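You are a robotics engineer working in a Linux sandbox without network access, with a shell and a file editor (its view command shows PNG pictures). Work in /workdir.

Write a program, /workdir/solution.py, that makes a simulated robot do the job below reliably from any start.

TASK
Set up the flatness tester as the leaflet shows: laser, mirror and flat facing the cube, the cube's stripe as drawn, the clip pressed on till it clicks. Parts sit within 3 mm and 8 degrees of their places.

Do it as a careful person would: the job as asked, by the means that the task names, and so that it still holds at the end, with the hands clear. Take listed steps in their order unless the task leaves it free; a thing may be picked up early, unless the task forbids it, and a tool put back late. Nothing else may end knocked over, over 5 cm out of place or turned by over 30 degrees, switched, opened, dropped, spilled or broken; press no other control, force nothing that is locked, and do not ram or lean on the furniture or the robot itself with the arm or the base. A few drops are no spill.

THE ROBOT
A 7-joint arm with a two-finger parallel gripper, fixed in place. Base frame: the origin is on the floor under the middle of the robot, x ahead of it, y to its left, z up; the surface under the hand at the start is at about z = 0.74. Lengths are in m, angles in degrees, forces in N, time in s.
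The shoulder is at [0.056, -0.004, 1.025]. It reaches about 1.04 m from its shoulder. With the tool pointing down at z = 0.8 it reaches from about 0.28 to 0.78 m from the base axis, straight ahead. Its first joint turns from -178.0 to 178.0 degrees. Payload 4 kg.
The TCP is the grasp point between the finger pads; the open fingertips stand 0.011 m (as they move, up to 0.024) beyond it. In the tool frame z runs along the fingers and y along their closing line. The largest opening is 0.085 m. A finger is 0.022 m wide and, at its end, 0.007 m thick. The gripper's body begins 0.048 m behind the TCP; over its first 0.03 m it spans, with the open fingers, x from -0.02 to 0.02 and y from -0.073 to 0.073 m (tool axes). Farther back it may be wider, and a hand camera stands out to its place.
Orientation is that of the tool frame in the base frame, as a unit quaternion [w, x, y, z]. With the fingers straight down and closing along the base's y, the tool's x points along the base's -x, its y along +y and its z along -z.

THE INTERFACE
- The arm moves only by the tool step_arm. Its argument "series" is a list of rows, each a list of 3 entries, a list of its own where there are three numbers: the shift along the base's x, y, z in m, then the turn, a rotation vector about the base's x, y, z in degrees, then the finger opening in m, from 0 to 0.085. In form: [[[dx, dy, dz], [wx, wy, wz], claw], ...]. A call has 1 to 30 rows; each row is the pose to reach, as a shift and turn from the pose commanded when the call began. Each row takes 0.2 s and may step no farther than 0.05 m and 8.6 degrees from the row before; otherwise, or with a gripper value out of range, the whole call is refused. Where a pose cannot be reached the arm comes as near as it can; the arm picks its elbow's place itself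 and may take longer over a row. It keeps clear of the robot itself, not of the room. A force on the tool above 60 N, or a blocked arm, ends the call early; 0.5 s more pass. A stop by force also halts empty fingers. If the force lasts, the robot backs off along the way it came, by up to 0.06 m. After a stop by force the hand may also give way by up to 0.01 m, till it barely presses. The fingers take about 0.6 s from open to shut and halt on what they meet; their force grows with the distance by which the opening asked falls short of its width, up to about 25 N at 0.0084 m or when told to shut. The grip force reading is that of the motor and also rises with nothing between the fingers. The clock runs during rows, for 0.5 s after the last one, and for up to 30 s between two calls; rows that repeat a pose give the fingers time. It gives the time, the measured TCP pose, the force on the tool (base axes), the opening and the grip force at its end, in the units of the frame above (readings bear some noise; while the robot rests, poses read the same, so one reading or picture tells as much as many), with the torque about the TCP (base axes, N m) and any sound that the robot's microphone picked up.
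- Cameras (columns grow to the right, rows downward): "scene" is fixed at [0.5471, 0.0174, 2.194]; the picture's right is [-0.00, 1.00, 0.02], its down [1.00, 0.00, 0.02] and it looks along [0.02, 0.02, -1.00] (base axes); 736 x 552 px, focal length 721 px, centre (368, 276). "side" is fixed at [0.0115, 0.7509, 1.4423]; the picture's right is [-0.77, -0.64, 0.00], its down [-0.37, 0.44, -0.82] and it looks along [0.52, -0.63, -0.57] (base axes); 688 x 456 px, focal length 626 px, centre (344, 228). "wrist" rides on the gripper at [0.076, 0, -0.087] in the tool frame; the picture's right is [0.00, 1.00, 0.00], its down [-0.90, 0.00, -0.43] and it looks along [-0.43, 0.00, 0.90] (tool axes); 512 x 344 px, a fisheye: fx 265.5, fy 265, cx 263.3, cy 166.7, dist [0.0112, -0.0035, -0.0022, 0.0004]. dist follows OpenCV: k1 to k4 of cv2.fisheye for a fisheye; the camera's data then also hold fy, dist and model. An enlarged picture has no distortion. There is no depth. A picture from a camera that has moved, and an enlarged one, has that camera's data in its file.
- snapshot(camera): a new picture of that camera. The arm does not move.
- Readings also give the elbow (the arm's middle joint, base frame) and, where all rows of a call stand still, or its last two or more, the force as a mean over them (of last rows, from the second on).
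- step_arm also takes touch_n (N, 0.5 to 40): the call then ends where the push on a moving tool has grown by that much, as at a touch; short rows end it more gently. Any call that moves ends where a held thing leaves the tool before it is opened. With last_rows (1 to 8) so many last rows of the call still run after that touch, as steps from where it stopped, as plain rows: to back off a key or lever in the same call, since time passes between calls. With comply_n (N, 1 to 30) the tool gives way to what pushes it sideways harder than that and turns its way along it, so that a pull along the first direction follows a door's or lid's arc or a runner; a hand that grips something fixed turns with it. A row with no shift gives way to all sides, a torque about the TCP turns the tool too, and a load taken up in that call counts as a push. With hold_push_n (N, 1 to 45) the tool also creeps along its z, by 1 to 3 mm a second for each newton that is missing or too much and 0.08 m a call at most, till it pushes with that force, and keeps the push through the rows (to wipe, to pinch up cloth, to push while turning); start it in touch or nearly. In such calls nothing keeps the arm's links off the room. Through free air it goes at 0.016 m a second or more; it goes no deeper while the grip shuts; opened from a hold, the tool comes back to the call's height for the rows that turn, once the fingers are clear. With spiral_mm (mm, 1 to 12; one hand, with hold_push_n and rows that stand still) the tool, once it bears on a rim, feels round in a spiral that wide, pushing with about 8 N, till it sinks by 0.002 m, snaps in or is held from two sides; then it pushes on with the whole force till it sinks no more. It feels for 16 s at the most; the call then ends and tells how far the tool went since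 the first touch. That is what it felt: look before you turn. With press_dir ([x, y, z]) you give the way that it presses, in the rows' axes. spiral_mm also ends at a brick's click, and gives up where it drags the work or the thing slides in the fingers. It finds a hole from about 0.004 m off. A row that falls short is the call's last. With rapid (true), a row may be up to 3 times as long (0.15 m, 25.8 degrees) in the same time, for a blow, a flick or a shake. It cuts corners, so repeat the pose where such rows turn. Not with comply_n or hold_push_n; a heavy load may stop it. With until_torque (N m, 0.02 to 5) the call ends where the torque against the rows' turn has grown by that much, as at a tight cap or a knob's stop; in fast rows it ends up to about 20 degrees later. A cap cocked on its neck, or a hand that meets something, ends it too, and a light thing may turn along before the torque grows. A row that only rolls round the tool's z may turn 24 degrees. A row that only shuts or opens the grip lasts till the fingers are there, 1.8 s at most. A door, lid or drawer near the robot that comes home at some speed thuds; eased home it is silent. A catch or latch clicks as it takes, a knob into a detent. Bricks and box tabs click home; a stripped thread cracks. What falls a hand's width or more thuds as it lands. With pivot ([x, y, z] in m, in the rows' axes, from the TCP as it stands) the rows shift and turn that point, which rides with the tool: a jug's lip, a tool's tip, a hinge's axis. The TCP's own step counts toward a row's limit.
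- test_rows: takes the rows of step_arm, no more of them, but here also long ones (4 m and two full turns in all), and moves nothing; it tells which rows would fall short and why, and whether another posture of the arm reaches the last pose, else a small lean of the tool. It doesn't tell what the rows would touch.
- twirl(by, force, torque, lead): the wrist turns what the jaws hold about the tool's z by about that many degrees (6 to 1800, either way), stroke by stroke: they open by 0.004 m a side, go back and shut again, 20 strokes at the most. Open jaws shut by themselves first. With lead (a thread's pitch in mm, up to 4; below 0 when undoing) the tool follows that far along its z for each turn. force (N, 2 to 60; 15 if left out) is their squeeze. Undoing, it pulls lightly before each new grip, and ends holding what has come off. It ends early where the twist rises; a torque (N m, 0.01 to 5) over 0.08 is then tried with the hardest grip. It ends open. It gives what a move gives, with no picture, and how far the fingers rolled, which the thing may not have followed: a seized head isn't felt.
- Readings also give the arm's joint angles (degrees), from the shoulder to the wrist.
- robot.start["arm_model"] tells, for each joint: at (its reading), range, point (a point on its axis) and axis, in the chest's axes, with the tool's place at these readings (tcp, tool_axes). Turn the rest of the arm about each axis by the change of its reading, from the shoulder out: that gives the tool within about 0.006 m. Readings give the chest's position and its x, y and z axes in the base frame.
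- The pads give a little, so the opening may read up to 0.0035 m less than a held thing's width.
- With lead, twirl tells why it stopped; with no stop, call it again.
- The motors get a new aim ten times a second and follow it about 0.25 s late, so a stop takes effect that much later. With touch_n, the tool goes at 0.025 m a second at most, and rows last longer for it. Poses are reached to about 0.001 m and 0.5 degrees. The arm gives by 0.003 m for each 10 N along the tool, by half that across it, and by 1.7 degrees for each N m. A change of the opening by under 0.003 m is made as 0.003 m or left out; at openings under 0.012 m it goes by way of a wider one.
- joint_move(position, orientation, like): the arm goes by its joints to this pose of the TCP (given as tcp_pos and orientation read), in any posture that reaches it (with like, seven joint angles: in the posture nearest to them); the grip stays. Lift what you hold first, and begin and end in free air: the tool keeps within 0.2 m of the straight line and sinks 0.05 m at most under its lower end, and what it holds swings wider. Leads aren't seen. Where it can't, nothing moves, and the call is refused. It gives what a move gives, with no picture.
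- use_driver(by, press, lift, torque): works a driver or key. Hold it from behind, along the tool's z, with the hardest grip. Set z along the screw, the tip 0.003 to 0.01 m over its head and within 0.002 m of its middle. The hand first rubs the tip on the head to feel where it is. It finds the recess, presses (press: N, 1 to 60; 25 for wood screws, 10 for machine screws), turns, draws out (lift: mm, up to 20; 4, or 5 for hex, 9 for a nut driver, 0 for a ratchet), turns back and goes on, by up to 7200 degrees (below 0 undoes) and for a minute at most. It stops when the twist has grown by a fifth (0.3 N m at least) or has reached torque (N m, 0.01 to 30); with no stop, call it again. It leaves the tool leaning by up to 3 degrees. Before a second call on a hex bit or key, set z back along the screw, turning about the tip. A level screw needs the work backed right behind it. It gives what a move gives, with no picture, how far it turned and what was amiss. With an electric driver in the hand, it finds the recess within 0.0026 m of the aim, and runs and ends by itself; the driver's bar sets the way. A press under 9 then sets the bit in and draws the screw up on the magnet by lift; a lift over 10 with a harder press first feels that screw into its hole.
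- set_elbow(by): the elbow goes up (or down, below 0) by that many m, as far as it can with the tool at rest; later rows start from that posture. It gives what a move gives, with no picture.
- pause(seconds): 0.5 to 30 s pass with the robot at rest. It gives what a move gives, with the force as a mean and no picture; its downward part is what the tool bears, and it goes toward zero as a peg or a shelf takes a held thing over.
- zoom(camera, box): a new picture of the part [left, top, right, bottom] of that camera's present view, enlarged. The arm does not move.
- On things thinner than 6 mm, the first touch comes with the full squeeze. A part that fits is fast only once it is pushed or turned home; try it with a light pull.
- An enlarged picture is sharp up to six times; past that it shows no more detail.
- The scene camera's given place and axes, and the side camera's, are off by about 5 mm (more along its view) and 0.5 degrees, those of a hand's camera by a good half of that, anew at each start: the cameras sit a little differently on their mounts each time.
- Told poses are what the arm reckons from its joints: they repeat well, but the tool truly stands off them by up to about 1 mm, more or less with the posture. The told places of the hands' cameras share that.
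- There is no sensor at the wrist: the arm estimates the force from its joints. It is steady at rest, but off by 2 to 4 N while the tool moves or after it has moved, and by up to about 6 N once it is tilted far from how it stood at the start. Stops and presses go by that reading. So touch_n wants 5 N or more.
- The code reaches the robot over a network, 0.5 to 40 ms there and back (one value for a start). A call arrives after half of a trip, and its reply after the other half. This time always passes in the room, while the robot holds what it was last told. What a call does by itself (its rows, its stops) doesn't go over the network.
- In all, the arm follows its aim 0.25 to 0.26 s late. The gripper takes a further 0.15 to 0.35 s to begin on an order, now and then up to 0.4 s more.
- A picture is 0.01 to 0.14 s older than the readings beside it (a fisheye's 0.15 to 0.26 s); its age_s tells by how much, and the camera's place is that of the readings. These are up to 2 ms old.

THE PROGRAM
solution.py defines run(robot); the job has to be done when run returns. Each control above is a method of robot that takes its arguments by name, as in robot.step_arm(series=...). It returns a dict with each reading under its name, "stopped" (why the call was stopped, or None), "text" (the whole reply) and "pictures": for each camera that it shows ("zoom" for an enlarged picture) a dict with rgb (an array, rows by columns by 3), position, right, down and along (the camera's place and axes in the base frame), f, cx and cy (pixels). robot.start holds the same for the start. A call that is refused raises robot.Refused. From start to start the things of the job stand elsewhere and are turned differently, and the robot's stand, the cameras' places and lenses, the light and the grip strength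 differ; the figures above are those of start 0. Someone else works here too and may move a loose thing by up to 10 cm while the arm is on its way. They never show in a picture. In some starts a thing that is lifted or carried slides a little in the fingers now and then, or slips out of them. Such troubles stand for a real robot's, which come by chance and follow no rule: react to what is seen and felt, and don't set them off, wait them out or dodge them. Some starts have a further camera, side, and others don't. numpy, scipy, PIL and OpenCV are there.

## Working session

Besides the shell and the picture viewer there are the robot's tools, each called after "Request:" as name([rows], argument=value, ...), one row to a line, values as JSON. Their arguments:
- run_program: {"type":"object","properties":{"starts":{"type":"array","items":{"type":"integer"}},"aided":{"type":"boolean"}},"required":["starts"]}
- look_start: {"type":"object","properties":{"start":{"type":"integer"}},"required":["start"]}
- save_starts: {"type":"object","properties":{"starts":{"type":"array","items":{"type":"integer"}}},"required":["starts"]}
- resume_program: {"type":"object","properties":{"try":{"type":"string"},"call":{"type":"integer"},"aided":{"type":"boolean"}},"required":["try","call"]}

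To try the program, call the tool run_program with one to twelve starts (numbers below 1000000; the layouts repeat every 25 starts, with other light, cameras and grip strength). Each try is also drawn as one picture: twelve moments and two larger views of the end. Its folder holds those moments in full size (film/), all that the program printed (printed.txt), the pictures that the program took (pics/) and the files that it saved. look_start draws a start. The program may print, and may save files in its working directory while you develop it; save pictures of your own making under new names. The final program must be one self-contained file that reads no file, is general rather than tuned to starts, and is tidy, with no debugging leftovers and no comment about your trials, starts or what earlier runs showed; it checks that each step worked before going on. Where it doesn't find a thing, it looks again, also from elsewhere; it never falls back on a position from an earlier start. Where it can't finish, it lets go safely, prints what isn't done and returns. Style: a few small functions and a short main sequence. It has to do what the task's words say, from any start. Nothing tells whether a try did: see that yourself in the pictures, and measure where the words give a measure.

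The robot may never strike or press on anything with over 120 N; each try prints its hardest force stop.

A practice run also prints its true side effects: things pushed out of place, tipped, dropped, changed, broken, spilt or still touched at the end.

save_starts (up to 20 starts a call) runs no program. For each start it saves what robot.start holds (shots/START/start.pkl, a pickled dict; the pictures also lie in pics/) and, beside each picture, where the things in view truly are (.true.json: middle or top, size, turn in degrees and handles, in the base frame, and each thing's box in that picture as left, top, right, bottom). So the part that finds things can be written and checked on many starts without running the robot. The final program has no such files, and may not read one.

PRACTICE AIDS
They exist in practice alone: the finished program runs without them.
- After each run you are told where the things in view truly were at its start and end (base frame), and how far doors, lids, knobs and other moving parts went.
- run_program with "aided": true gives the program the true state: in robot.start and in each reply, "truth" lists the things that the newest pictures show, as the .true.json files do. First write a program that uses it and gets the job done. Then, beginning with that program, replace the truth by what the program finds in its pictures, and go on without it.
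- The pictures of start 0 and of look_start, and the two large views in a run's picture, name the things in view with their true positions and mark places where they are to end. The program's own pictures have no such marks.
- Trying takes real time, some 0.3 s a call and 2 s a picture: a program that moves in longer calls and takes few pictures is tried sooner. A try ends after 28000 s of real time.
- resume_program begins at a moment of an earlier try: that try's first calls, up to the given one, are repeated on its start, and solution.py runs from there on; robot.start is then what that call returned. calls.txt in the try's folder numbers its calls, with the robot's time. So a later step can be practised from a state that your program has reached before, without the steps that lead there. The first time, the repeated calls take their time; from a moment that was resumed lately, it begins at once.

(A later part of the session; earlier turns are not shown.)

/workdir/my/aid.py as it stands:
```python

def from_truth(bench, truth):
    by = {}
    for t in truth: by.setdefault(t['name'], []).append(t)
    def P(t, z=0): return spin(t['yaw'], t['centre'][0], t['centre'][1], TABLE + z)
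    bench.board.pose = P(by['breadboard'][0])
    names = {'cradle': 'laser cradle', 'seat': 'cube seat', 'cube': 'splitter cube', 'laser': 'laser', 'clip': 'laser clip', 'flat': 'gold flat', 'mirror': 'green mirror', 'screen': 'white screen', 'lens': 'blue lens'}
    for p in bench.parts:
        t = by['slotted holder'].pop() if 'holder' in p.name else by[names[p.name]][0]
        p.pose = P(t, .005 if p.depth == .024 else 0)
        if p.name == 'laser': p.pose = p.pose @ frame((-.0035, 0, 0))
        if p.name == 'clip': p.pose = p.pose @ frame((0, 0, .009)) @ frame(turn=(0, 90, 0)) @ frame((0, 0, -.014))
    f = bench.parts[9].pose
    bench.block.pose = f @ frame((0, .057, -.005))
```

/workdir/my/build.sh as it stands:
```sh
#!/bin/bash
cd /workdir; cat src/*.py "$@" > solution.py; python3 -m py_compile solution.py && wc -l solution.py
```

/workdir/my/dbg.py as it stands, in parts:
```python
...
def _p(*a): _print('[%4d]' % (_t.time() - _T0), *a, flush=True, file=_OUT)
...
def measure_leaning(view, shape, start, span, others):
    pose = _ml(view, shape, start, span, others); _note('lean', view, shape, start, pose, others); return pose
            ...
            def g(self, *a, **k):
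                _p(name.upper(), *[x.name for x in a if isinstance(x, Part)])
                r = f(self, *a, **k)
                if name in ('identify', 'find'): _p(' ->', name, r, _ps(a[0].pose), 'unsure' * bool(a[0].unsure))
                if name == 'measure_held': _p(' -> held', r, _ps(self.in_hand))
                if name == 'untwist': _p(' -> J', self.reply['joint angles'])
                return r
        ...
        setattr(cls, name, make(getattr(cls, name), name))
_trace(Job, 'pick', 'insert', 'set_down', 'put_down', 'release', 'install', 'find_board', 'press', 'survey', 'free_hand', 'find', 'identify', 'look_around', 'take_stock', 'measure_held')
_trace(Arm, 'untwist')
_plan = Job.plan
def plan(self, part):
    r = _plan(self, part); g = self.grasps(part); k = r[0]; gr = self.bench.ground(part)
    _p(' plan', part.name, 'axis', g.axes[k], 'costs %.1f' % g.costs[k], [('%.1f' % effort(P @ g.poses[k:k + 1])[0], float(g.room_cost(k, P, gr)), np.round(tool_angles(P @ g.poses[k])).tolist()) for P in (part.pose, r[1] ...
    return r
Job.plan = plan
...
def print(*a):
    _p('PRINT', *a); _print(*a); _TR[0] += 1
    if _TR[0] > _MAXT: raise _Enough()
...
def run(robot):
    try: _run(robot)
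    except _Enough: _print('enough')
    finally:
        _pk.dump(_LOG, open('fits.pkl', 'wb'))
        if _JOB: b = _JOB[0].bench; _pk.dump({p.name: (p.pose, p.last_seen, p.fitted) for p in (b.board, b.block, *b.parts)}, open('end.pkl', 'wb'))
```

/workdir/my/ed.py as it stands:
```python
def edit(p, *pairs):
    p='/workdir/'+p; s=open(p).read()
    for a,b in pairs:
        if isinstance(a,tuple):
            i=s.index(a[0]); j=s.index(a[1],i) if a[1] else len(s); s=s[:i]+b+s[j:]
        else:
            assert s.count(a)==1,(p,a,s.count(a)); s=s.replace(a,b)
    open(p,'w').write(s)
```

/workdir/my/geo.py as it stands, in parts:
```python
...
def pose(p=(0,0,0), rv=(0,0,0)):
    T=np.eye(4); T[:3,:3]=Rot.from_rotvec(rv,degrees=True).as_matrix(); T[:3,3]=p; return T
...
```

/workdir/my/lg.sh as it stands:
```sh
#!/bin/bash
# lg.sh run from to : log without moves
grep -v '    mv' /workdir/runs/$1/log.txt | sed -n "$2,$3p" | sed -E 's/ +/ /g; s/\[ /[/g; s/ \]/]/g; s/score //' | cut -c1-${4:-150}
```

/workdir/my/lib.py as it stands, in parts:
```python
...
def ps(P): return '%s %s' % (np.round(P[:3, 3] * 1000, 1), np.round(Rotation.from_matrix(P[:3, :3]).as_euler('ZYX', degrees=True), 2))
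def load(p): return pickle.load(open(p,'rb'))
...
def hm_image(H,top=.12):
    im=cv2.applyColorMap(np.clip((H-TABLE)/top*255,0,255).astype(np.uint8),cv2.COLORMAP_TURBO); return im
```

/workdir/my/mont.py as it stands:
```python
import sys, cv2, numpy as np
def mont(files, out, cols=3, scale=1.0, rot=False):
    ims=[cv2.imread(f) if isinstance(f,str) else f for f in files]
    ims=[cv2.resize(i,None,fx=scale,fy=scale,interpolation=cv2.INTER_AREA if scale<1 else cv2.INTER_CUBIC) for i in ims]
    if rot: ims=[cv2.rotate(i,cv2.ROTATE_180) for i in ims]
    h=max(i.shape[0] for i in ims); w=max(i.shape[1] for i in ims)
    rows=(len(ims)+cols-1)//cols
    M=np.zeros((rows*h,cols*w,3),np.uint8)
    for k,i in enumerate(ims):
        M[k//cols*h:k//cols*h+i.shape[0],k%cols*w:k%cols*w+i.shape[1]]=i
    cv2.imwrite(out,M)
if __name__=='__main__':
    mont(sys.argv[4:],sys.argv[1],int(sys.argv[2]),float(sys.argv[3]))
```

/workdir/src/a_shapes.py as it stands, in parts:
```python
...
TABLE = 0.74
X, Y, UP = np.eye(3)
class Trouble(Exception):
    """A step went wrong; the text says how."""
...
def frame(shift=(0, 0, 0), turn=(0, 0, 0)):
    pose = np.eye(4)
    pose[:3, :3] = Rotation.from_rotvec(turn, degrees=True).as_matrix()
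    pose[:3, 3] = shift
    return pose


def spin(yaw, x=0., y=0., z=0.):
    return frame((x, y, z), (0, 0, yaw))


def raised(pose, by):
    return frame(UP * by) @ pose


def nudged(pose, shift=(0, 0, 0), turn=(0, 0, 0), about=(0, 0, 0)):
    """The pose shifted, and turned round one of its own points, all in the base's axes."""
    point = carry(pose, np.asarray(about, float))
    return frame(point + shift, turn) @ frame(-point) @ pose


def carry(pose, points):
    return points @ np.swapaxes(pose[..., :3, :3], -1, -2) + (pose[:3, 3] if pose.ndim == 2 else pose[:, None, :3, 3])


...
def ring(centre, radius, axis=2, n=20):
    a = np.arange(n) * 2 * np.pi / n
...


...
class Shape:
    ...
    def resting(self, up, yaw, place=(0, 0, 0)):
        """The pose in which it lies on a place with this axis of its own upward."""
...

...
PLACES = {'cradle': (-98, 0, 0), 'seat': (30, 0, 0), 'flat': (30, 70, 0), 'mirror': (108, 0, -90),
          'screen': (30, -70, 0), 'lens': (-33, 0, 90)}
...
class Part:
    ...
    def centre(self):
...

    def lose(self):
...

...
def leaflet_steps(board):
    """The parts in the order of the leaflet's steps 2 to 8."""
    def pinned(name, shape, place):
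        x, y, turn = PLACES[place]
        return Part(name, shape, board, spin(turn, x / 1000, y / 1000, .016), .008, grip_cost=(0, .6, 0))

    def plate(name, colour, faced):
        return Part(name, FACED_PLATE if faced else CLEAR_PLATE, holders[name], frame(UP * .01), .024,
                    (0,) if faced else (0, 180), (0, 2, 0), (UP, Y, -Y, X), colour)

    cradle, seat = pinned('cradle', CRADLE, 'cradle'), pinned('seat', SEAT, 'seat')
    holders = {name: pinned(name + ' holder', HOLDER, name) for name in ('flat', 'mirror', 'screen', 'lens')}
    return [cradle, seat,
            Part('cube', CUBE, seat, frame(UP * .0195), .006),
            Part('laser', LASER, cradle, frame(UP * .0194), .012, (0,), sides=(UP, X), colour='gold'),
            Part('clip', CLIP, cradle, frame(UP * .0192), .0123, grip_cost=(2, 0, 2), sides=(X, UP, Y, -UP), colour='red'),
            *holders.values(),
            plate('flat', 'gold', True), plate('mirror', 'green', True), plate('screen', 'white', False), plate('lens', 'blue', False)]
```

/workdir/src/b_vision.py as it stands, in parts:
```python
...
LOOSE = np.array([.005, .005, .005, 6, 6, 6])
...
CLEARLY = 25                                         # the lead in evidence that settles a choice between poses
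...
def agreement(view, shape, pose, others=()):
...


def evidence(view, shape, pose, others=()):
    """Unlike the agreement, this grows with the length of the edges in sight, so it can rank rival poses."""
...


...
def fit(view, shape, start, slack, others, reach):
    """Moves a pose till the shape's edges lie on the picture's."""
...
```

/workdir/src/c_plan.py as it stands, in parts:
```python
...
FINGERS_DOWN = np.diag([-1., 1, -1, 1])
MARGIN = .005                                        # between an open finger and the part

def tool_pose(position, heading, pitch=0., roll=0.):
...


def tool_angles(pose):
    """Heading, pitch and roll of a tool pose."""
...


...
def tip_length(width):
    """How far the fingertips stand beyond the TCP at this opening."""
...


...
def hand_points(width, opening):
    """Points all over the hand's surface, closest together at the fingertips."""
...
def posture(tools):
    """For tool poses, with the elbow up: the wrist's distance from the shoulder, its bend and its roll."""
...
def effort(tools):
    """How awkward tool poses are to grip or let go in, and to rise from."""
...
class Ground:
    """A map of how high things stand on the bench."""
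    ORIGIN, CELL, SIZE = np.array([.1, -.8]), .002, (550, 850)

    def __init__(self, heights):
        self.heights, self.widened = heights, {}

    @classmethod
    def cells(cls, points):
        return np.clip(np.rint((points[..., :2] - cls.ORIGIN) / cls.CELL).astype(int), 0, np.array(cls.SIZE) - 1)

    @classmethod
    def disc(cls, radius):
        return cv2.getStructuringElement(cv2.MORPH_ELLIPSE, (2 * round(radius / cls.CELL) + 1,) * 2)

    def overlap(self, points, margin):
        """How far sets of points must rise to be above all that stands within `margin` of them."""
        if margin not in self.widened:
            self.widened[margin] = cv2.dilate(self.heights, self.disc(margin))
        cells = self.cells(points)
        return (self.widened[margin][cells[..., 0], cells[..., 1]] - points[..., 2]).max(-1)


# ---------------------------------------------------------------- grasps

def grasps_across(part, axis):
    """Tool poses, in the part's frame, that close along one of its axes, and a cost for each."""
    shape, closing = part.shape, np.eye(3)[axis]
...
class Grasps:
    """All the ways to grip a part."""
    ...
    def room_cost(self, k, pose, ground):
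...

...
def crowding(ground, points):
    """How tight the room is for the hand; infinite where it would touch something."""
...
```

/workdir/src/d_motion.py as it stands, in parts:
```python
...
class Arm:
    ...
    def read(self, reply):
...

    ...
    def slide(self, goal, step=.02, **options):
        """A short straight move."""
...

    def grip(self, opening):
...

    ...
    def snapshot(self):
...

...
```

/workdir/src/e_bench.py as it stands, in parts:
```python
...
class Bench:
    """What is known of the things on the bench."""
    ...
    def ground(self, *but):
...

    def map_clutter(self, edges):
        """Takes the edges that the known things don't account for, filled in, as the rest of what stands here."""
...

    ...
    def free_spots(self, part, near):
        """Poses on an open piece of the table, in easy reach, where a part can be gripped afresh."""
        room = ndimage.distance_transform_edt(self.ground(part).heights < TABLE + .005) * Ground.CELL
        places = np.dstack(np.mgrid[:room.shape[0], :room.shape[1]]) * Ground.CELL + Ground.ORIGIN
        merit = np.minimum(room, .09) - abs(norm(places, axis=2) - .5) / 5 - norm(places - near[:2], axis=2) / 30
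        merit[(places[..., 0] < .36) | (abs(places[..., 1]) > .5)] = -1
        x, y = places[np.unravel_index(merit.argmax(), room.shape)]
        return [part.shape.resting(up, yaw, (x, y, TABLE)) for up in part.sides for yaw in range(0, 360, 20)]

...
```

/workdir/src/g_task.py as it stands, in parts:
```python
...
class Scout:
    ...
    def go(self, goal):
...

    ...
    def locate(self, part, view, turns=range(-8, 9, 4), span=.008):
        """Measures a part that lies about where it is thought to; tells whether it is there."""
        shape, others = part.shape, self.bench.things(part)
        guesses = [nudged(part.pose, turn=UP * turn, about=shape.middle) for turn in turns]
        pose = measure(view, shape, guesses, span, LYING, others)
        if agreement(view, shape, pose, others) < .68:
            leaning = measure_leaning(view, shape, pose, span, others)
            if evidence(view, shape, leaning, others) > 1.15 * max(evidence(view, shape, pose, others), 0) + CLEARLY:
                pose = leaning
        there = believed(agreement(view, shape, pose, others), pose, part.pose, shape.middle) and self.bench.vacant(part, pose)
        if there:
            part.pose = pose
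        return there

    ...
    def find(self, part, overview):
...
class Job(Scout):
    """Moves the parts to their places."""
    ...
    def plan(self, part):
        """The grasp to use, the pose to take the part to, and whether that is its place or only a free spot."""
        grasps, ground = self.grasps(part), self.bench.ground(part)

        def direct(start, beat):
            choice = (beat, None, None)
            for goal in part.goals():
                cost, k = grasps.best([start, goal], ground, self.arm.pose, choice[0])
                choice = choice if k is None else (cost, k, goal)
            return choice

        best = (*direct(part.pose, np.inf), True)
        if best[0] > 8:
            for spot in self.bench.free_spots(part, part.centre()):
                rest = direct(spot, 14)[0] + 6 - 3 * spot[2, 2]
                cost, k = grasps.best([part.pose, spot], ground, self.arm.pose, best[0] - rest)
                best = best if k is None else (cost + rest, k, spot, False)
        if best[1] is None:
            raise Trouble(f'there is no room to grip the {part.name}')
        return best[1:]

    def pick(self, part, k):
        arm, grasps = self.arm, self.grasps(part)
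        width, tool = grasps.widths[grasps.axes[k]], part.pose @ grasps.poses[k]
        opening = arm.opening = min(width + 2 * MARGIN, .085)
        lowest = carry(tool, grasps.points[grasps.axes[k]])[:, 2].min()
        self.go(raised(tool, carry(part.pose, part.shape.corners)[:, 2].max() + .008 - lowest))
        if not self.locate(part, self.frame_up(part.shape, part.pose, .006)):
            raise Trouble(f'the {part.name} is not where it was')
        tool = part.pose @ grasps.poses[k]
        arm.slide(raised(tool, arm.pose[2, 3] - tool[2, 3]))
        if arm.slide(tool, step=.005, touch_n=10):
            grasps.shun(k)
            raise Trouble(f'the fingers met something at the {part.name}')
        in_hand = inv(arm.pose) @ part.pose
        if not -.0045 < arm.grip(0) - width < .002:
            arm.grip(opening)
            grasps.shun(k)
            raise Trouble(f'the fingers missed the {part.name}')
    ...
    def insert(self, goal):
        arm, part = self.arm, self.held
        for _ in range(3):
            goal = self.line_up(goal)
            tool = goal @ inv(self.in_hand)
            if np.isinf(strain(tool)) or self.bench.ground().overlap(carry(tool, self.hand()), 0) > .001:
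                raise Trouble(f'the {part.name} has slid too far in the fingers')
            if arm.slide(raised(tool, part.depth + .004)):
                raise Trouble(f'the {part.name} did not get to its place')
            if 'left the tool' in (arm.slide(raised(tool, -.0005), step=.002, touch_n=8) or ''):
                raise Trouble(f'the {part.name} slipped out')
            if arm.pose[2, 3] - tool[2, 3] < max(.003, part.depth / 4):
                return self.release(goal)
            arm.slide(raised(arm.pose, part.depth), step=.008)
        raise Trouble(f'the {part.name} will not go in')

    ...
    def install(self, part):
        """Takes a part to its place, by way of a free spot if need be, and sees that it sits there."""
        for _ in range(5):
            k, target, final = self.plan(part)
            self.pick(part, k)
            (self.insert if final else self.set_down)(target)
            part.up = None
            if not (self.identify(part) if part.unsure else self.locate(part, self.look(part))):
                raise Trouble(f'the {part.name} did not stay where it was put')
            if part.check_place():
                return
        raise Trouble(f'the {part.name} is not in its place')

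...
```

```bash
cd /workdir; my/lg.sh 015_start3 1 178 | grep -v 'locate\|IDENTIFY' | sed -n '10,200p' | cut -c1-170; cat > my/t21.py <<'E'
exec(open('/workdir/my/lib.py').read())
R='/workdir/runs/015_start3/'
b=Bench(); e=load(R+'end.pkl')
for p in (b.board,b.block,*b.parts): p.pose,p.last_seen,p.fitted=e[p.name]
E=load(R+'survey2.pkl')['edges']; b.map_clutter(E)
clip=b.parts[4]; g=Grasps(clip); gr=b.ground(clip)
cv2.imwrite('/tmp/o.png',np.hstack([hm_image(E),hm_image(gr.heights)]))
print(ps(clip.pose), clip.pose[:3,:3])
ef=effort(clip.pose@g.poses)
for ax in range(3):
    ks=np.flatnonzero((g.axes==ax)&np.isfinite(ef)); print('axis',ax,len(ks))
    ks=ks[np.argsort((ef+g.costs)[ks])]
    ok=[k for k in ks if np.isfinite(g.room_cost(k,clip.pose,gr))]
    print(len(ok))
    for k in ok[:5]: print(k,g.costs[k],ef[k],g.room_cost(k,clip.pose,gr),tool_angles(clip.pose@g.poses[k]),posture(clip.pose@g.poses[k]))
E
python3 my/t21.py
```

```text
[67] fit#4 sight_board BOARD 0.97/602 [685.2 103.8 742.5] [-87.1 0.4 0.8] moved [0. -0.4 -0.5] [1.2 0.6 -180.]
[71] fit#5 sight_board BOARD 0.95/544 [679.6 104. 742.4] [-87. 0.5 -0.2] moved [-5.5 0.1 -0.2] [-0.4 0.8 -179.9]
[74] fit#6 sight_board BOARD 0.98/660 [680. 105.8 743.8] [-87. 0.5 -0.1] moved [0.4 1.8 1.5] [0.2 -0.8 180.]
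[89] FIND slotted block
[124] -> identify True [680.6 -110.5 739.5] [93.7 -0.1 0.] 
[124] -> find None [680.6 -110.5 739.5] [93.7 -0.1 0.] 
[124] FIND flat
[164] -> identify True [624. -112.9 745.4] [-86.6 0.1 0.] 
[164] -> find None [624. -112.9 745.4] [-86.6 0.1 0.] 
[164] FIND mirror
[171] -> identify True [737.9 -106.3 745.] [-86.5 0.1 0.1] 
[171] -> find None [737.9 -106.3 745.] [-86.5 0.1 0.1] 
[172] FIND screen
[197] -> identify True [699.9 -108.8 745.1] [-86.7 0.2 0.4] 
[197] -> find None [699.9 -108.8 745.1] [-86.7 0.2 0.4] 
[197] FIND lens
[205] -> identify True [661.9 -110.7 745.2] [-86.4 0.1 0.1] 
[205] -> find None [661.9 -110.7 745.2] [-86.4 0.1 0.1] 
[205] FIND seat
[234] -> identify True [591.9 455.4 738.9] [89. 0. 0.] 
[234] -> find None [591.9 455.4 738.9] [89. 0. 0.] 
[234] FIND laser
[286] -> identify True [769.3 389.5 740.4] [169.7 0.1 -0.] 
[286] -> find None [769.3 389.5 740.4] [169.7 0.1 -0.] 
[286] FIND cradle
[318] -> identify True [443.6 51.3 740.5] [109.5 0. 0.] 
[318] -> find None [443.6 51.3 740.5] [109.5 0. 0.] 
[318] FIND cube
[344] -> identify True [503.8 358.1 739.] [-105.9 0.5 -0.] 
[344] -> find None [503.8 358.1 739.] [-105.9 0.5 -0.] 
[344] FIND clip
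[383] fit#26 lean CLIP 0.15/-89 [726.3 354.9 777.5] [-59. -67.4 -129.7] moved [-26.2 16.1 24.9] [20.3 10.1 9.1]
[384] -> identify False [772.2 315. 749.1] [-65.2 -89.9 11.2] 
[384] LOOK_AROUND
[406] -> identify True [859. 316.7 748.4] [-52.6 -89.3 -8.3] 
[406] -> find None [859. 316.7 748.4] [-52.6 -89.3 -8.3] 
[406] FIND flat holder
[437] -> identify True [496.4 -159.1 738.6] [-154.9 -0. -0.1] 
[437] -> find None [496.4 -159.1 738.6] [-154.9 -0. -0.1] 
[437] FIND mirror holder
[445] -> identify True [554.8 -228.5 738.9] [167.4 0. 0.] 
[445] -> find None [554.8 -228.5 738.9] [167.4 0. 0.] 
[446] FIND screen holder
[457] -> identify True [507. 86.9 738.8] [78.2 -0.1 -0.] 
[457] -> find None [507. 86.9 738.8] [78.2 -0.1 -0.] 
[457] FIND lens holder
[466] -> identify True [768.4 -188.6 739.] [151.4 0. -0.1] 
[466] -> find None [768.4 -188.6 739.] [151.4 0. -0.1] 
[466] INSTALL cradle
[467] plan cradle axis 0 costs 1.1 [('0.0', 0.0, [-161.0, -5.0, 0.0]), ('0.0', 0.0, [-177.0, -5.0, 0.0])] tcp [0. -1.8 36.6] [677.6 199.7 755.9] [92.6
[467] PICK cradle
[473] INSERT
[476] MEASURE_HELD
[476] fit#38 best CRADLE 0.80/393 [2. -0. 40.5] [-90.3 0.1 175.2] moved [4.1 -0.2 -1.1] [0. -0.1 -0.]
[477] fit#39 best CRADLE 0.81/397 [1.9 -0. 40.5] [-90.3 0.1 175.3] moved [4. -0.2 -1.1] [0. -0.2 -0.]
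[477] -> held True [2. -0. 40.5] [-90.3 0.1 175.2]
[477] fit#40 line_up BOARD_CLOSE 0.66/139 [681.1 101.2 739.8] [-87.5 -0. 0.] moved [-1. -0.6 -0.2] [-0. -0. -0.1]
[480] RELEASE
[483] INSTALL seat
[484] plan seat axis 1 costs 1.0 [('0.0', 0.0, [-91.0, 5.0, -0.0]), ('0.0', 0.0, [-87.0, 5.0, 0.0])] tcp [-1.5 0. 29.9] [682.4 71.3 755.8] [92.5 0. -0
[484] PICK seat
[491] INSERT
[495] PRINT Looking again: stopped in row 17: the held thing left the tool; the commanded pose is now the measured one
[495] FREE_HAND
[497] TAKE_STOCK
[499] fit#43 sight_board BOARD 0.88/492 [682.3 101.6 739.5] [-87.4 0.2 -0.] moved [1.2 0.3 -0.2] [0.2 0. 0.1]
[499] FIND seat
[499] LOOK_AROUND
[538] -> identify True [682.6 71.2 754.9] [92.4 -0.1 -0.] 
[538] -> find None [682.6 71.2 754.9] [92.4 -0.1 -0.] 
[538] INSTALL cube
[539] plan cube axis 1 costs 0.6 [('0.0', 0.0, [-106.0, 0.0, -0.0]), ('0.0', 0.0, [-88.0, 0.0, 0.0])] tcp [-0. 0. 34.6] [682.6 71.2 774.4] [-87.6 0.1 
[539] PICK cube
[544] INSERT
[547] MEASURE_HELD
[547] fit#47 best CUBE 0.74/161 [-0.6 -0.2 34.7] [179.8 0.1 -179.9] moved [2.9 0.2 -4.3] [-0. 0.1 0.]
[548] fit#48 best CUBE 0.75/163 [-0. 0. 33.9] [179.8 -0.1 -179.8] moved [3.5 0.4 -5.1] [-0.1 0.3 0.1]
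[548] -> held True [-0.6 -0.2 34.7] [179.8 0.1 -179.9]
[548] fit#49 line_up SEAT 0.74/188 [683.1 72. 755.1] [-87.6 0.1 0.] moved [0.5 0.8 0.2] [-0. 0. -0.]
[550] RELEASE
[554] INSTALL laser
[554] plan laser axis 1 costs 2.9 [('0.8', 0.0, [-10.0, -25.0, 0.0]), ('0.8', 1.2, [92.0, -25.0, 0.0])] tcp [32.4 0. 36.2] [678. 199.6 776.1] [-87.5 0
[554] PICK laser
[560] INSERT
[568] MEASURE_HELD
[568] fit#52 best LASER 0.76/216 [-14.2 -0. 45.8] [0. 24.8 -180.] moved [3.5 -0.6 -5.5] [0. -0. 0.]
[569] fit#53 best LASER 0.76/216 [-14.2 -0. 45.8] [0. 24.8 -180.] moved [3.5 -0.6 -5.5] [0. -0. 0.]
[569] -> held True [-14.2 -0. 45.8] [0. 24.8 -180.]
[569] fit#54 line_up CRADLE 0.84/346 [677.5 199.4 756.9] [-87.5 0.1 -0.1] moved [-0.4 -0.3 0.2] [-0. -0. -0.]
[572] RELEASE
[576] fit#56 lean LASER 0.90/335 [678. 200.1 776.3] [-87.4 0. -5.6] moved [-1.9 0. -0.] [0. 5.2 3.6]
[577] plan laser axis 0 costs 2.8 [('0.0', 0.5, [-177.0, -1.0, -0.0]), ('0.0', 0.5, [-178.0, 5.0, -0.0])] tcp [3.5 -0.2 14.2] [677.6 199.4 776.3] [-87
[577] PICK laser
[584] INSERT
[586] MEASURE_HELD
[586] fit#58 best LASER 0.74/255 [-1.4 -3.4 14.2] [89.8 -0.1 175.] moved [3.8 0.3 -4.] [0. -0. -0.]
[586] fit#59 best LASER 0.75/263 [-1.5 -3.4 14.2] [89.9 -0.1 174.9] moved [3.8 0.3 -4.] [0. -0.1 -0.]
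[586] -> held True [-1.4 -3.4 14.2] [89.8 -0.1 175.]
[586] fit#60 line_up CRADLE 0.83/362 [678.1 199.5 757.] [-87.3 -0. -0.] moved [0.5 0.1 0.1] [-0. 0. 0.3]
[589] RELEASE
[594] fit#62 lean LASER 0.85/302 [678.5 200.2 776.2] [-87.4 0.1 6.6] moved [-0.1 0. -0.1] [0.4 -6.5 -0.]
[594] plan laser axis 0 costs 2.8 [('0.0', 0.5, [-177.0, 2.0, -0.0]), ('0.0', 0.5, [-177.0, -5.0, 0.0])] tcp [3.5 0.2 14.2] [678.1 199.5 776.4] [-87.3
[594] PICK laser
[600] INSERT
[602] MEASURE_HELD
[602] fit#64 best LASER 0.74/259 [1.5 -3.4 13.2] [89.9 0.2 -174.9] moved [3.8 0.2 -4.9] [-0.1 0. 0.1]
[602] fit#65 best LASER 0.73/259 [1.5 -3.4 13.2] [89.9 0.2 -174.8] moved [3.8 0.2 -4.9] [-0.1 0.1 0.1]
[602] -> held True [1.5 -3.4 13.2] [89.9 0.2 -174.9]
[602] fit#66 line_up CRADLE 0.87/448 [677.7 199.5 756.6] [-87.3 0. -0.] moved [-0.4 0.1 -0.4] [0. 0. -0.]
[606] RELEASE
[609] INSTALL clip
[858.5 316.1 748.7] [-40.38 -89.48 -20.8 ] [[ 0.01  0.88 -0.48]
 [-0.01  0.48  0.88]
 [ 1.   -0.    0.01]]
axis 0 0
0
axis 1 0
0
axis 2 543
0
```

View /tmp/o.png

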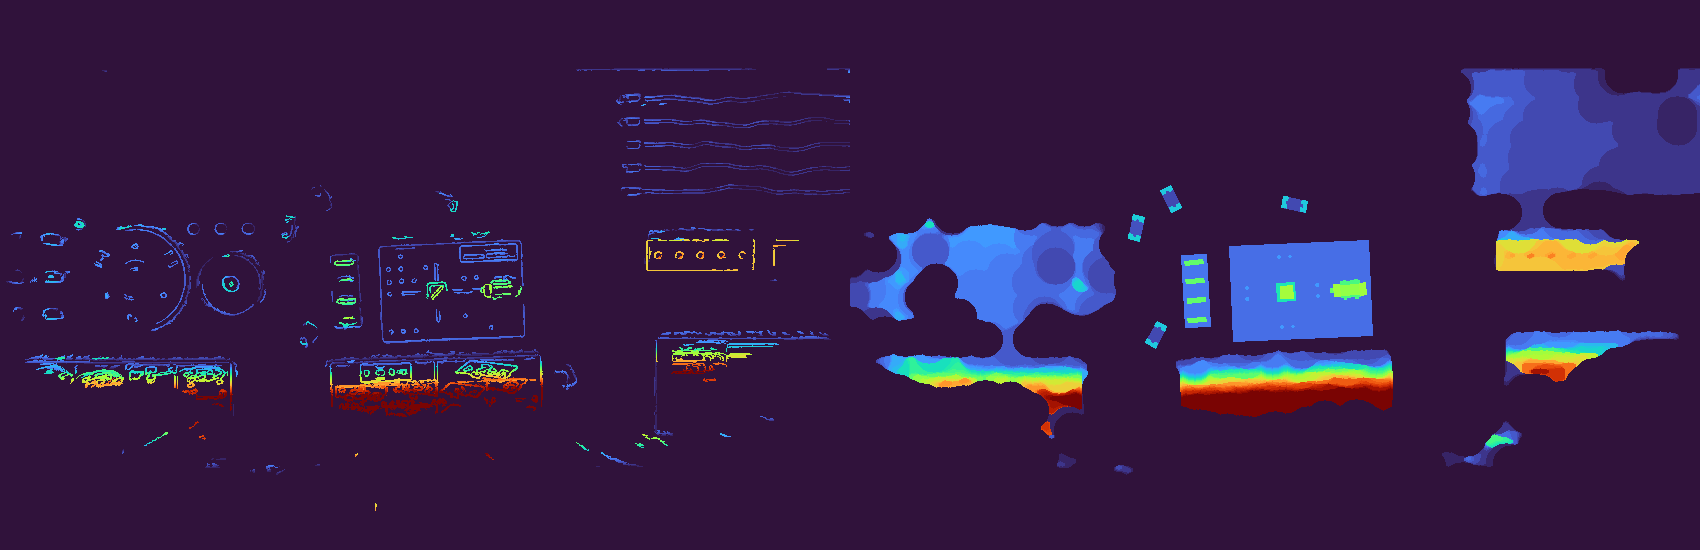

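```bash
cd /workdir/runs/015_start3; grep -n 'fit#5[5-7]\|fit#6[1-37]' log.txt | cut -c1-150; python3 ../../my/mont.py /tmp/o.png 3 0.6 f055* f056* f061* f062* f067* f081*; sed -n '/fit#54/,/fit#56/p;/fit#60/,/fit#62/p' log.txt | grep mv | sed -E 's/ +/ /g' | cut -c1-170
```

```text
260:[ 575]  fit#55 locate LASER score 0.45/60 [681.3 200.1 776.3] [-91.   -0.1  -0.4] moved [ 3.6  0.7 -0. ] [-0.1  0.4 -3.5]
261:[ 576]  fit#56 lean LASER score 0.90/335 [678.  200.1 776.3] [-87.4   0.   -5.6] moved [-1.9  0.  -0. ] [0.  5.2 3.6]
265:[ 580]  fit#57 locate LASER score 0.84/262 [677.3 199.9 775.6] [-87.4   0.   -5.7] moved [-0.7 -0.2 -0.7] [-0.   0.1  0. ]
283:[ 592]  fit#61 locate LASER score 0.59/146 [677.2 200.1 776.2] [-87.4  -0.    0.1] moved [-0.9  0.6 -0.2] [-0.  -0.1 -0.1]
284:[ 594]  fit#62 lean LASER score 0.85/302 [678.5 200.2 776.2] [-87.4   0.1   6.6] moved [-0.1  0.  -0.1] [ 0.4 -6.5 -0. ]
288:[ 596]  fit#63 locate LASER score 0.85/301 [678.5 199.8 775.7] [-87.4   0.1   6.6] moved [-0.  -0.3 -0.5] [ 0. -0.  0.]
306:[ 609]  fit#67 locate LASER score 0.72/190 [678.6 199.8 776.2] [-87.    0.   -0.1] moved [0.9 0.2 0.2] [0.  0.1 0.3]
[ 570] mv3 [679. 166.7 827.6] [ 93 -25 0] e [ 0.1 -0.5 -0.3] 0.2 F [0.0, 0.1, -2.2] w24.1 J [ 15 58 27 63 -50 72 -67] t540 
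[ 572] mv10 [678.7 167.6 811.8] [ 93 -25 0] e [-0.2 0.4 0.4] 0.4 F [-0.5, -0.4, -1.0] w24.1 J [ 15 59 26 64 -51 71 -66] t543 {'touch_n': 8} 
[ 573] mv2 [678.7 167.7 811.8] [ 93 -25 0] e [-0.2 0.3 0.3] 0.3 F [-0.1, -0.4, -1.3] w35.2 J [ 15 59 26 64 -51 71 -66] t544 
[ 573] mv3 [678.3 167.2 836. ] [ 93 -25 0] e [-0.5 -0.3 0.4] 0.2 F [0.3, -0.3, -0.5] w35.2 J [ 15 57 26 63 -50 73 -67] t545 
[ 574] mv4 [678.3 181.4 863. ] [ 90 -20 0] e [ 0.6 -0.1 0.1] 0.1 F [0.3, -0.3, -1.8] w35.2 J [ 20 54 30 62 -46 74 -75] t547 
[ 588] mv3 [678.8 196.2 807.1] [-177 5 0] e [0.4 0.1 0.5] 0.2 F [1.1, 0.1, -0.5] w70.7 J [ 29 56 23 64 -21 59 -3] t562 
[ 589] mv10 [678.5 196.7 790.5] [-177 5 0] e [0.1 0.6 0.4] 0.2 F [-0.1, 0.1, -1.8] w70.7 J [ 28 58 23 64 -21 57 -3] t565 {'touch_n': 8} 
[ 590] mv2 [678.5 196.7 790.5] [-177 5 0] e [0. 0.4 0.3] 0.1 F [-0.5, 0.2, -1.8] w81.8 J [ 28 58 23 64 -21 57 -3] t566 
[ 590] mv3 [678.9 196.6 814. ] [-177 5 0] e [ 0.4 0.2 -0.3] 0.1 F [0.9, 0.0, -2.5] w82.1 J [ 28 56 23 63 -20 60 -4] t567 
[ 591] mv4 [666.7 195.6 863.5] [-180 0 0] e [ 0.4 -0.4 0.1] 0.2 F [0.3, 0.6, -1.7] w82.1 J [ 27 55 23 56 -20 73 -7] t569 
```

View /tmp/o.png

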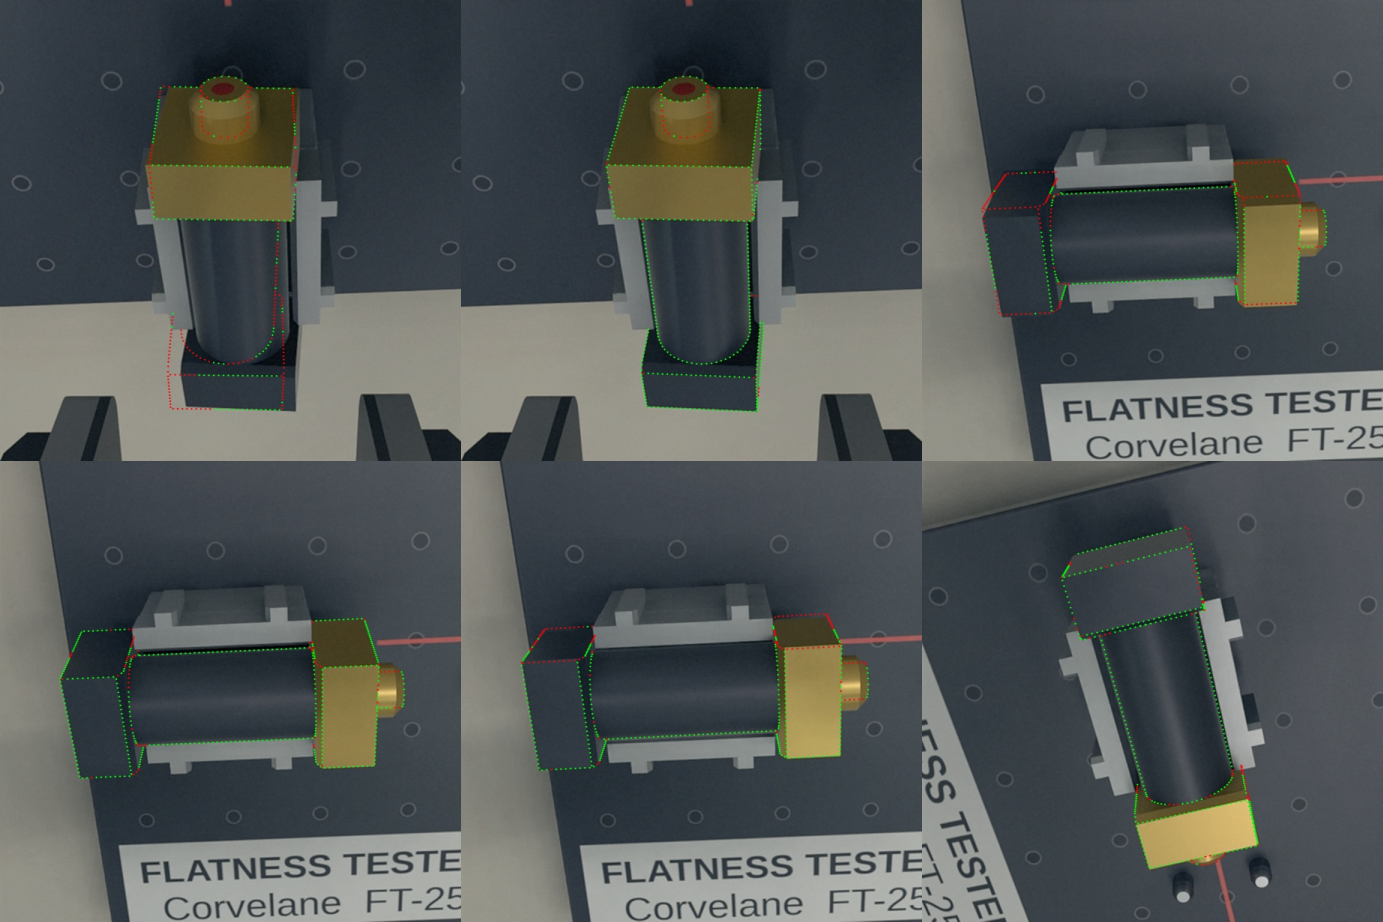

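```bash
cd /workdir; python3 - <<'E'
exec(open('my/ed.py').read())
edit('src/a_shapes.py',
("(0,), sides=(UP, X), colour='gold')","(0,), (1.5, 0, 0), (UP, X), 'gold')"))
edit('src/c_plan.py',
("    ORIGIN, CELL, SIZE = np.array([.1, -.8]), .002, (550, 850)\n","    ORIGIN, CELL, SIZE = np.array([.1, -.8]), .002, (550, 850)\n    PLACES = ORIGIN + CELL * np.indices(SIZE).transpose(1, 2, 0)\n"),
("""        return (self.widened[margin][cells[..., 0], cells[..., 1]] - points[..., 2]).max(-1)
""","""        return (self.widened[margin][cells[..., 0], cells[..., 1]] - points[..., 2]).max(-1)

    def openness(self, level):
        \"\"\"A map of how well a part at this level could be gripped: away from all that is higher, and in easy reach.\"\"\"
        room = ndimage.distance_transform_edt(self.heights < level + .005) * self.CELL
        return np.minimum(room, .09) - abs(norm(self.PLACES, axis=2) - .5) / 5
"""))
open('src/c_plan.py','a').write('''

def plan_push(part, ground, bare):
    """How the shut fingertips can push a part to where there is more room: the tool's first pose and the way.
    `bare` is the ground without the part."""
    body, hand = carry(part.pose, part.shape.points), hand_points(0, 0)
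    level, best = body[:, 2].min(), (np.inf, None)
    openness = bare.openness(level)
    leans = np.array([tool_pose((0, 0, 0), heading, pitch) @ frame(-UP * tip_length(0)) @ spin(twist)
                      for heading in range(0, 360, 20) for pitch in range(-50, 51, 10) for twist in (0, 60, -60)])
    leans[:, 2, 3] += level + .004 - carry(leans, hand)[..., 2].min(1)
    for way in ring((0, 0, 0), 1, n=16):
        before, after = (openness[tuple(Ground.cells(part.centre() + way * k))] for k in (0, PUSH / 2))
        if after < before + .002 or bare.overlap(body + way * np.linspace(.01, PUSH, 5)[:, None, None], 0).max() > .003:
            continue
        tools = frame(part.centre() * (1, 1, 0) + way * (((body - part.centre()) @ way).min() - .02)) @ leans
        costs = effort(tools) + effort(frame(way * PUSH) @ tools) - 200 * (after - before)
        for k in np.flatnonzero(costs < best[0]):
            points = carry(tools[k], hand)
            cost = costs[k] + crowding(ground, points) + max(crowding(bare, points + way * PUSH / n) for n in (1, 2))
            best = min(best, (cost, (tools[k], way)), key=lambda choice: choice[0])
    return best[1]
''')
edit('src/c_plan.py',("MARGIN = .005 ","PUSH = .055                                          # the length of a stroke that pushes a part into the open\nMARGIN = .005 "))
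edit('src/e_bench.py',
(("        room = ndimage.distance","        return [part.shape.resting(up, yaw, (x"),'''        merit = self.ground(part).openness(TABLE) - norm(Ground.PLACES - near[:2], axis=2) / 30
        merit[(Ground.PLACES[..., 0] < .36) | (abs(Ground.PLACES[..., 1]) > .5)] = -1
        x, y = Ground.PLACES[np.unravel_index(merit.argmax(), merit.shape)]
'''))
edit('src/g_task.py',
(("        if agreement(view, shape, pose, others) < .68:\n            leaning","        there = believed"),'''        if agreement(view, shape, pose, others) > .68:
            leaning = fit(view, shape, pose, LOOSE, others, .0015)
        else:
            leaning = measure_leaning(view, shape, pose, span, others)
        if evidence(view, shape, leaning, others) > 1.15 * max(evidence(view, shape, pose, others), 0) + CLEARLY:
            pose = leaning
'''),
('''        """The grasp to use, the pose to take the part to, and whether that is its place or only a free spot."""''',
 '''        """The grasp to use, if any, the pose to take the part to, and whether that is its place or only a free spot."""'''),
('''        if best[1] is None:
            raise Trouble(f'there is no room to grip the {part.name}')
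        return best[1:]
''','''        return best[1:]

    def push(self, part):
        """Pushes a part that can't be gripped where it lies into the open."""
        arm, stroke = self.arm, plan_push(part, self.bench.ground(), self.bench.ground(part))
        if stroke is None:
            raise Trouble(f'there is no room to grip the {part.name}')
        tool, way = stroke
        arm.grip(0)
        self.go(raised(tool, .04))
        if not arm.slide(tool, step=.005, touch_n=8):
            arm.slide(nudged(tool, way * PUSH), step=.005, touch_n=10)
            part.pose = nudged(part.pose, way * PUSH * .8)
            arm.slide(nudged(arm.pose, -way * .01))
        arm.slide(raised(arm.pose, .06), step=.015)
        arm.opening = .085
        part.lose()
        self.find(part, None)
'''),
("raised(tool, -.0005), step=.002","raised(tool, -.0015), step=.002"),
('''            self.pick(part, k)
''','''            if k is None:
                self.push(part)
                continue
            self.pick(part, k)
'''),
("        for _ in range(5):\n            k, target","        for _ in range(6):\n            k, target"))
edit('my/dbg.py',
("    r = _plan(self, part); g =","    r = _plan(self, part)\n    if r[0] is None: _p(' plan: none'); return r\n    g ="),
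("'pick', 'insert'","'push', 'pick', 'insert'"),
("for p in (b.board, b.block, *b.parts)}, open('end.pkl'","for p in (b.board, b.block, *b.parts)} | {'mount': _JOB[0].arm.mount}, open('end.pkl'"))
E
cat >> my/t21.py <<'E'
t=time.time(); r=plan_push(clip,b.ground(),gr); print(time.time()-t)
if r: print(ps(r[0]),tool_angles(r[0]),r[1],posture(r[0]),effort(r[0][None]))
E
python3 my/t21.py | tail -3
```

```text
0
0.21376729011535645
[809.5 298.1 770.8] [116.57  14.48 153.43] [-63.43 -14.48  26.57] [0.71 0.71 0.  ] (np.float64(0.6653695478332079), np.float64(36.57839928344512), np.float64(78.48422362847373)) [1.15]
```

```bash
cd /workdir; python3 - <<'E'
exec(open('my/ed.py').read())
edit('src/c_plan.py',
("""        return np.minimum(room, .09) - abs(norm(self.PLACES, axis=2) - .5) / 5
""","""        radius = norm(self.PLACES, axis=2)
        return np.minimum(room, .09) - abs(radius - .5) / 5 - np.maximum(radius - .8, 0) / 2
"""))
E
python3 my/t21.py | tail -2
cat > my/mkstate.py <<'E'
# mkstate.py RUN : writes my/state.py, which preloads the bench from that run's end (dev only)
import sys,pickle,base64,glob,numpy as np
R='/workdir/runs/'+sys.argv[1]+'/'
e=pickle.load(open(R+'end.pkl','rb'))
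if 'mount' not in e:
    v=pickle.load(open(sorted(glob.glob(R+'survey*.pkl'))[-1],'rb'))['views'][0]; e['mount']=np.linalg.inv(v['tool'])@v['cam']
open('/workdir/my/state.py','w').write('''
import base64 as _b64
_ST = _pk.loads(_b64.b64decode(%r))
_init2 = Job.__init__
def init2(self, robot):
    try: robot.start['pictures']['wrist']
    except KeyError: robot.start = robot.snapshot(camera='wrist')
    _init2(self, robot); b = self.bench; self.arm.mount = _ST['mount']
    for p in (b.board, b.block, *b.parts): p.pose, p.last_seen, p.fitted = _ST[p.name]
Job.__init__ = init2
''' % base64.b64encode(pickle.dumps(e)).decode())
E
python3 my/mkstate.py 015_start3; my/build.sh my/dbg.py my/state.py; grep -n 'INSTALL clip' -B3 runs/015_start3/log.txt | head -4 | cut -c1-200; tail -3 runs/015_start3/calls.txt | cut -c1-200; awk 'NR>150 && NR<215' runs/015_start3/calls.txt | cut -c1-60 | tail -30
```

```text
0
0.18909287452697754
1541 solution.py
304-[ 607]    mv3 [677.9 196.4 812.8] [-177   -5    0] e [0.3 0.2 0.1] 0.1 F [0.0, 0.6, -1.1] w81.8 J [ 23  63  18  45 -18  79  -6] t587  
305-[ 608]    mv4 [666.4 195.6 863.3] [180   0   0] e [ 0.5 -0.5  0.3] 0.3 F [0.3, -0.5, -1.0] w81.8 J [ 27  54  22  56 -19  72  -7] t588  
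306-[ 609]  fit#67 locate LASER score 0.72/190 [678.6 199.8 776.2] [-87.    0.   -0.1] moved [0.9 0.2 0.2] [0.  0.1 0.3]
307:[ 609] INSTALL clip
298 754.5 s zoom
299 756.3 s step_arm
300 756.3 s zoom
185 558.3 s step_arm
186 559.4 s step_arm
187 560.8 s step_arm
188 560.8 s zoom
189 562.7 s step_arm
190 565.2 s step_arm
191 566.5 s step_arm
192 567.6 s step_arm
193 569.2 s step_arm
194 569.2 s zoom
195 572.4 s step_arm
196 572.4 s zoom
197 573.6 s step_arm
198 575.9 s step_arm
199 577.7 s step_arm
200 578.8 s step_arm
201 580.1 s step_arm
202 580.1 s zoom
203 582.1 s step_arm
204 584.6 s step_arm
205 586.0 s step_arm
206 587.1 s step_arm
207 588.6 s step_arm
208 588.6 s zoom
209 602.0 s step_arm
210 603.8 s step_arm
211 603.8 s zoom
212 605.9 s step_arm
213 606.0 s zoom
214 607.4 s step_arm
```

```bash
cd /workdir; cat >> my/t21.py <<'E'
part=clip; ground=b.ground(); bare=gr
body, hand = carry(part.pose, part.shape.points), hand_points(0, 0)
level=body[:,2].min(); op=bare.openness(level)
leans = np.array([tool_pose((0, 0, 0), heading, pitch) @ frame(-UP * tip_length(0)) @ spin(twist)
                      for heading in range(0, 360, 20) for pitch in range(-50, 51, 10) for twist in (0, 60, -60)])
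leans[:, 2, 3] += level + .004 - carry(leans, hand)[..., 2].min(1)
for way in ring((0,0,0),1,n=16):
    before, after = (op[tuple(Ground.cells(part.centre() + way * k))] for k in (0, PUSH / 2))
    tools = frame(part.centre() * (1, 1, 0) + way * (((body - part.centre()) @ way).min() - .02)) @ leans
    c=effort(tools) + effort(frame(way * PUSH) @ tools); ks=np.flatnonzero(np.isfinite(c))
    o1=np.array([ground.overlap(carry(tools[k],hand),.002) for k in ks]); o2=np.array([bare.overlap(carry(tools[k],hand)+way*PUSH,.002) for k in ks])
    print(way,'gain %.3f'%(after-before),'path %.3f'%bare.overlap(body + way * np.linspace(.01, PUSH, 5)[:, None, None], 0).max(),len(ks),(o1<-.002).sum(),(o2<-.002).sum(),((o1<-.002)&(o2<-.002)).sum(), np.round(o1.min(),4))
ks=np.flatnonzero((g.axes==2)&np.isfinite(ef))
o=np.array([gr.overlap(carry(clip.pose@g.poses[k],g.points[2]),.002) for k in ks])
for k in ks[np.argsort(o)[:8]]:
    P=carry(clip.pose@g.poses[k],g.points[2]); c=Ground.cells(P); d=gr.widened[.002][c[:,0],c[:,1]]-P[:,2]
    print(k,'%.4f'%d.max(),np.round(g.points[2][d.argmax()]*1000),np.round(P[d.argmax()]*1000),'%.1f %.1f'%(g.costs[k],ef[k]),np.round(tool_angles(clip.pose@g.poses[k])))
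E
python3 my/t21.py | tail -24
```

```text
[1. 0. 0.] gain -0.018 path 0.000 45 41 18 18 -0.0036
[0.92 0.38 0.  ] gain -0.009 path 0.000 45 37 19 19 -0.0036
[0.71 0.71 0.  ] gain 0.002 path 0.000 45 17 22 17 -0.0036
[0.38 0.92 0.  ] gain 0.013 path 0.000 45 0 27 0 0.0365
[0. 1. 0.] gain 0.021 path 0.000 45 0 28 0 0.0718
[-0.38  0.92  0.  ] gain 0.026 path 0.000 45 0 31 0 0.0865
[-0.71  0.71  0.  ] gain 0.029 path 0.000 45 0 31 0 0.0303
[-0.92  0.38  0.  ] gain 0.026 path 0.000 23 0 16 0 0.0551
[-1.  0.  0.] gain 0.020 path 0.000 18 0 9 0 0.0062
[-0.92 -0.38  0.  ] gain 0.011 path 0.000 16 0 7 0 0.0034
[-0.71 -0.71  0.  ] gain 0.000 path 0.012 16 1 7 1 -0.0036
[-0.38 -0.92  0.  ] gain -0.013 path 0.087 26 9 6 6 -0.0036
[-0. -1.  0.] gain -0.021 path 0.117 40 25 6 6 -0.0036
[ 0.38 -0.92  0.  ] gain -0.026 path 0.159 45 31 4 4 -0.0036
[ 0.71 -0.71  0.  ] gain -0.028 path 0.126 45 38 7 7 -0.0036
[ 0.92 -0.38  0.  ] gain -0.025 path 0.000 45 39 18 18 -0.0036
53604 0.0362 [  2. -32.   6.] [843. 287. 761.] 10.1 6.4 [ 28. -55.   1.]
53605 0.0362 [-2. 32.  6.] [843. 287. 761.] 10.1 8.3 [-152.   55.   -1.]
53609 0.0402 [ 20.  52. -12.] [854. 270. 787.] 10.1 8.3 [-152.   55.   -1.]
53608 0.0402 [-20. -52. -12.] [854. 270. 787.] 10.1 6.4 [ 28. -55.   1.]
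53613 0.0455 [ 20.  52. -12.] [856. 271. 784.] 10.1 8.3 [-152.   55.   -1.]
53612 0.0455 [-20. -52. -12.] [856. 271. 784.] 10.1 6.5 [ 28. -55.   1.]
53639 0.0466 [-7. 32. 10.] [843. 287. 750.] 9.0 8.3 [-152.   55.   -1.]
53638 0.0466 [  7. -32.  10.] [843. 287. 750.] 9.0 6.3 [ 28. -55.   1.]
```

```bash
cd /workdir/runs/015_start3; ls film | tail -5; ls pics | tail -3; python3 ../../my/mont.py /tmp/o.png 2 0.9 f084* $(ls film/* | tail -1)
```

```text
07_363s.png
08_433s.png
09_553s.png
10_654s.png
11_756s.png
332_zoom.png
334_zoom.json
334_zoom.png
```

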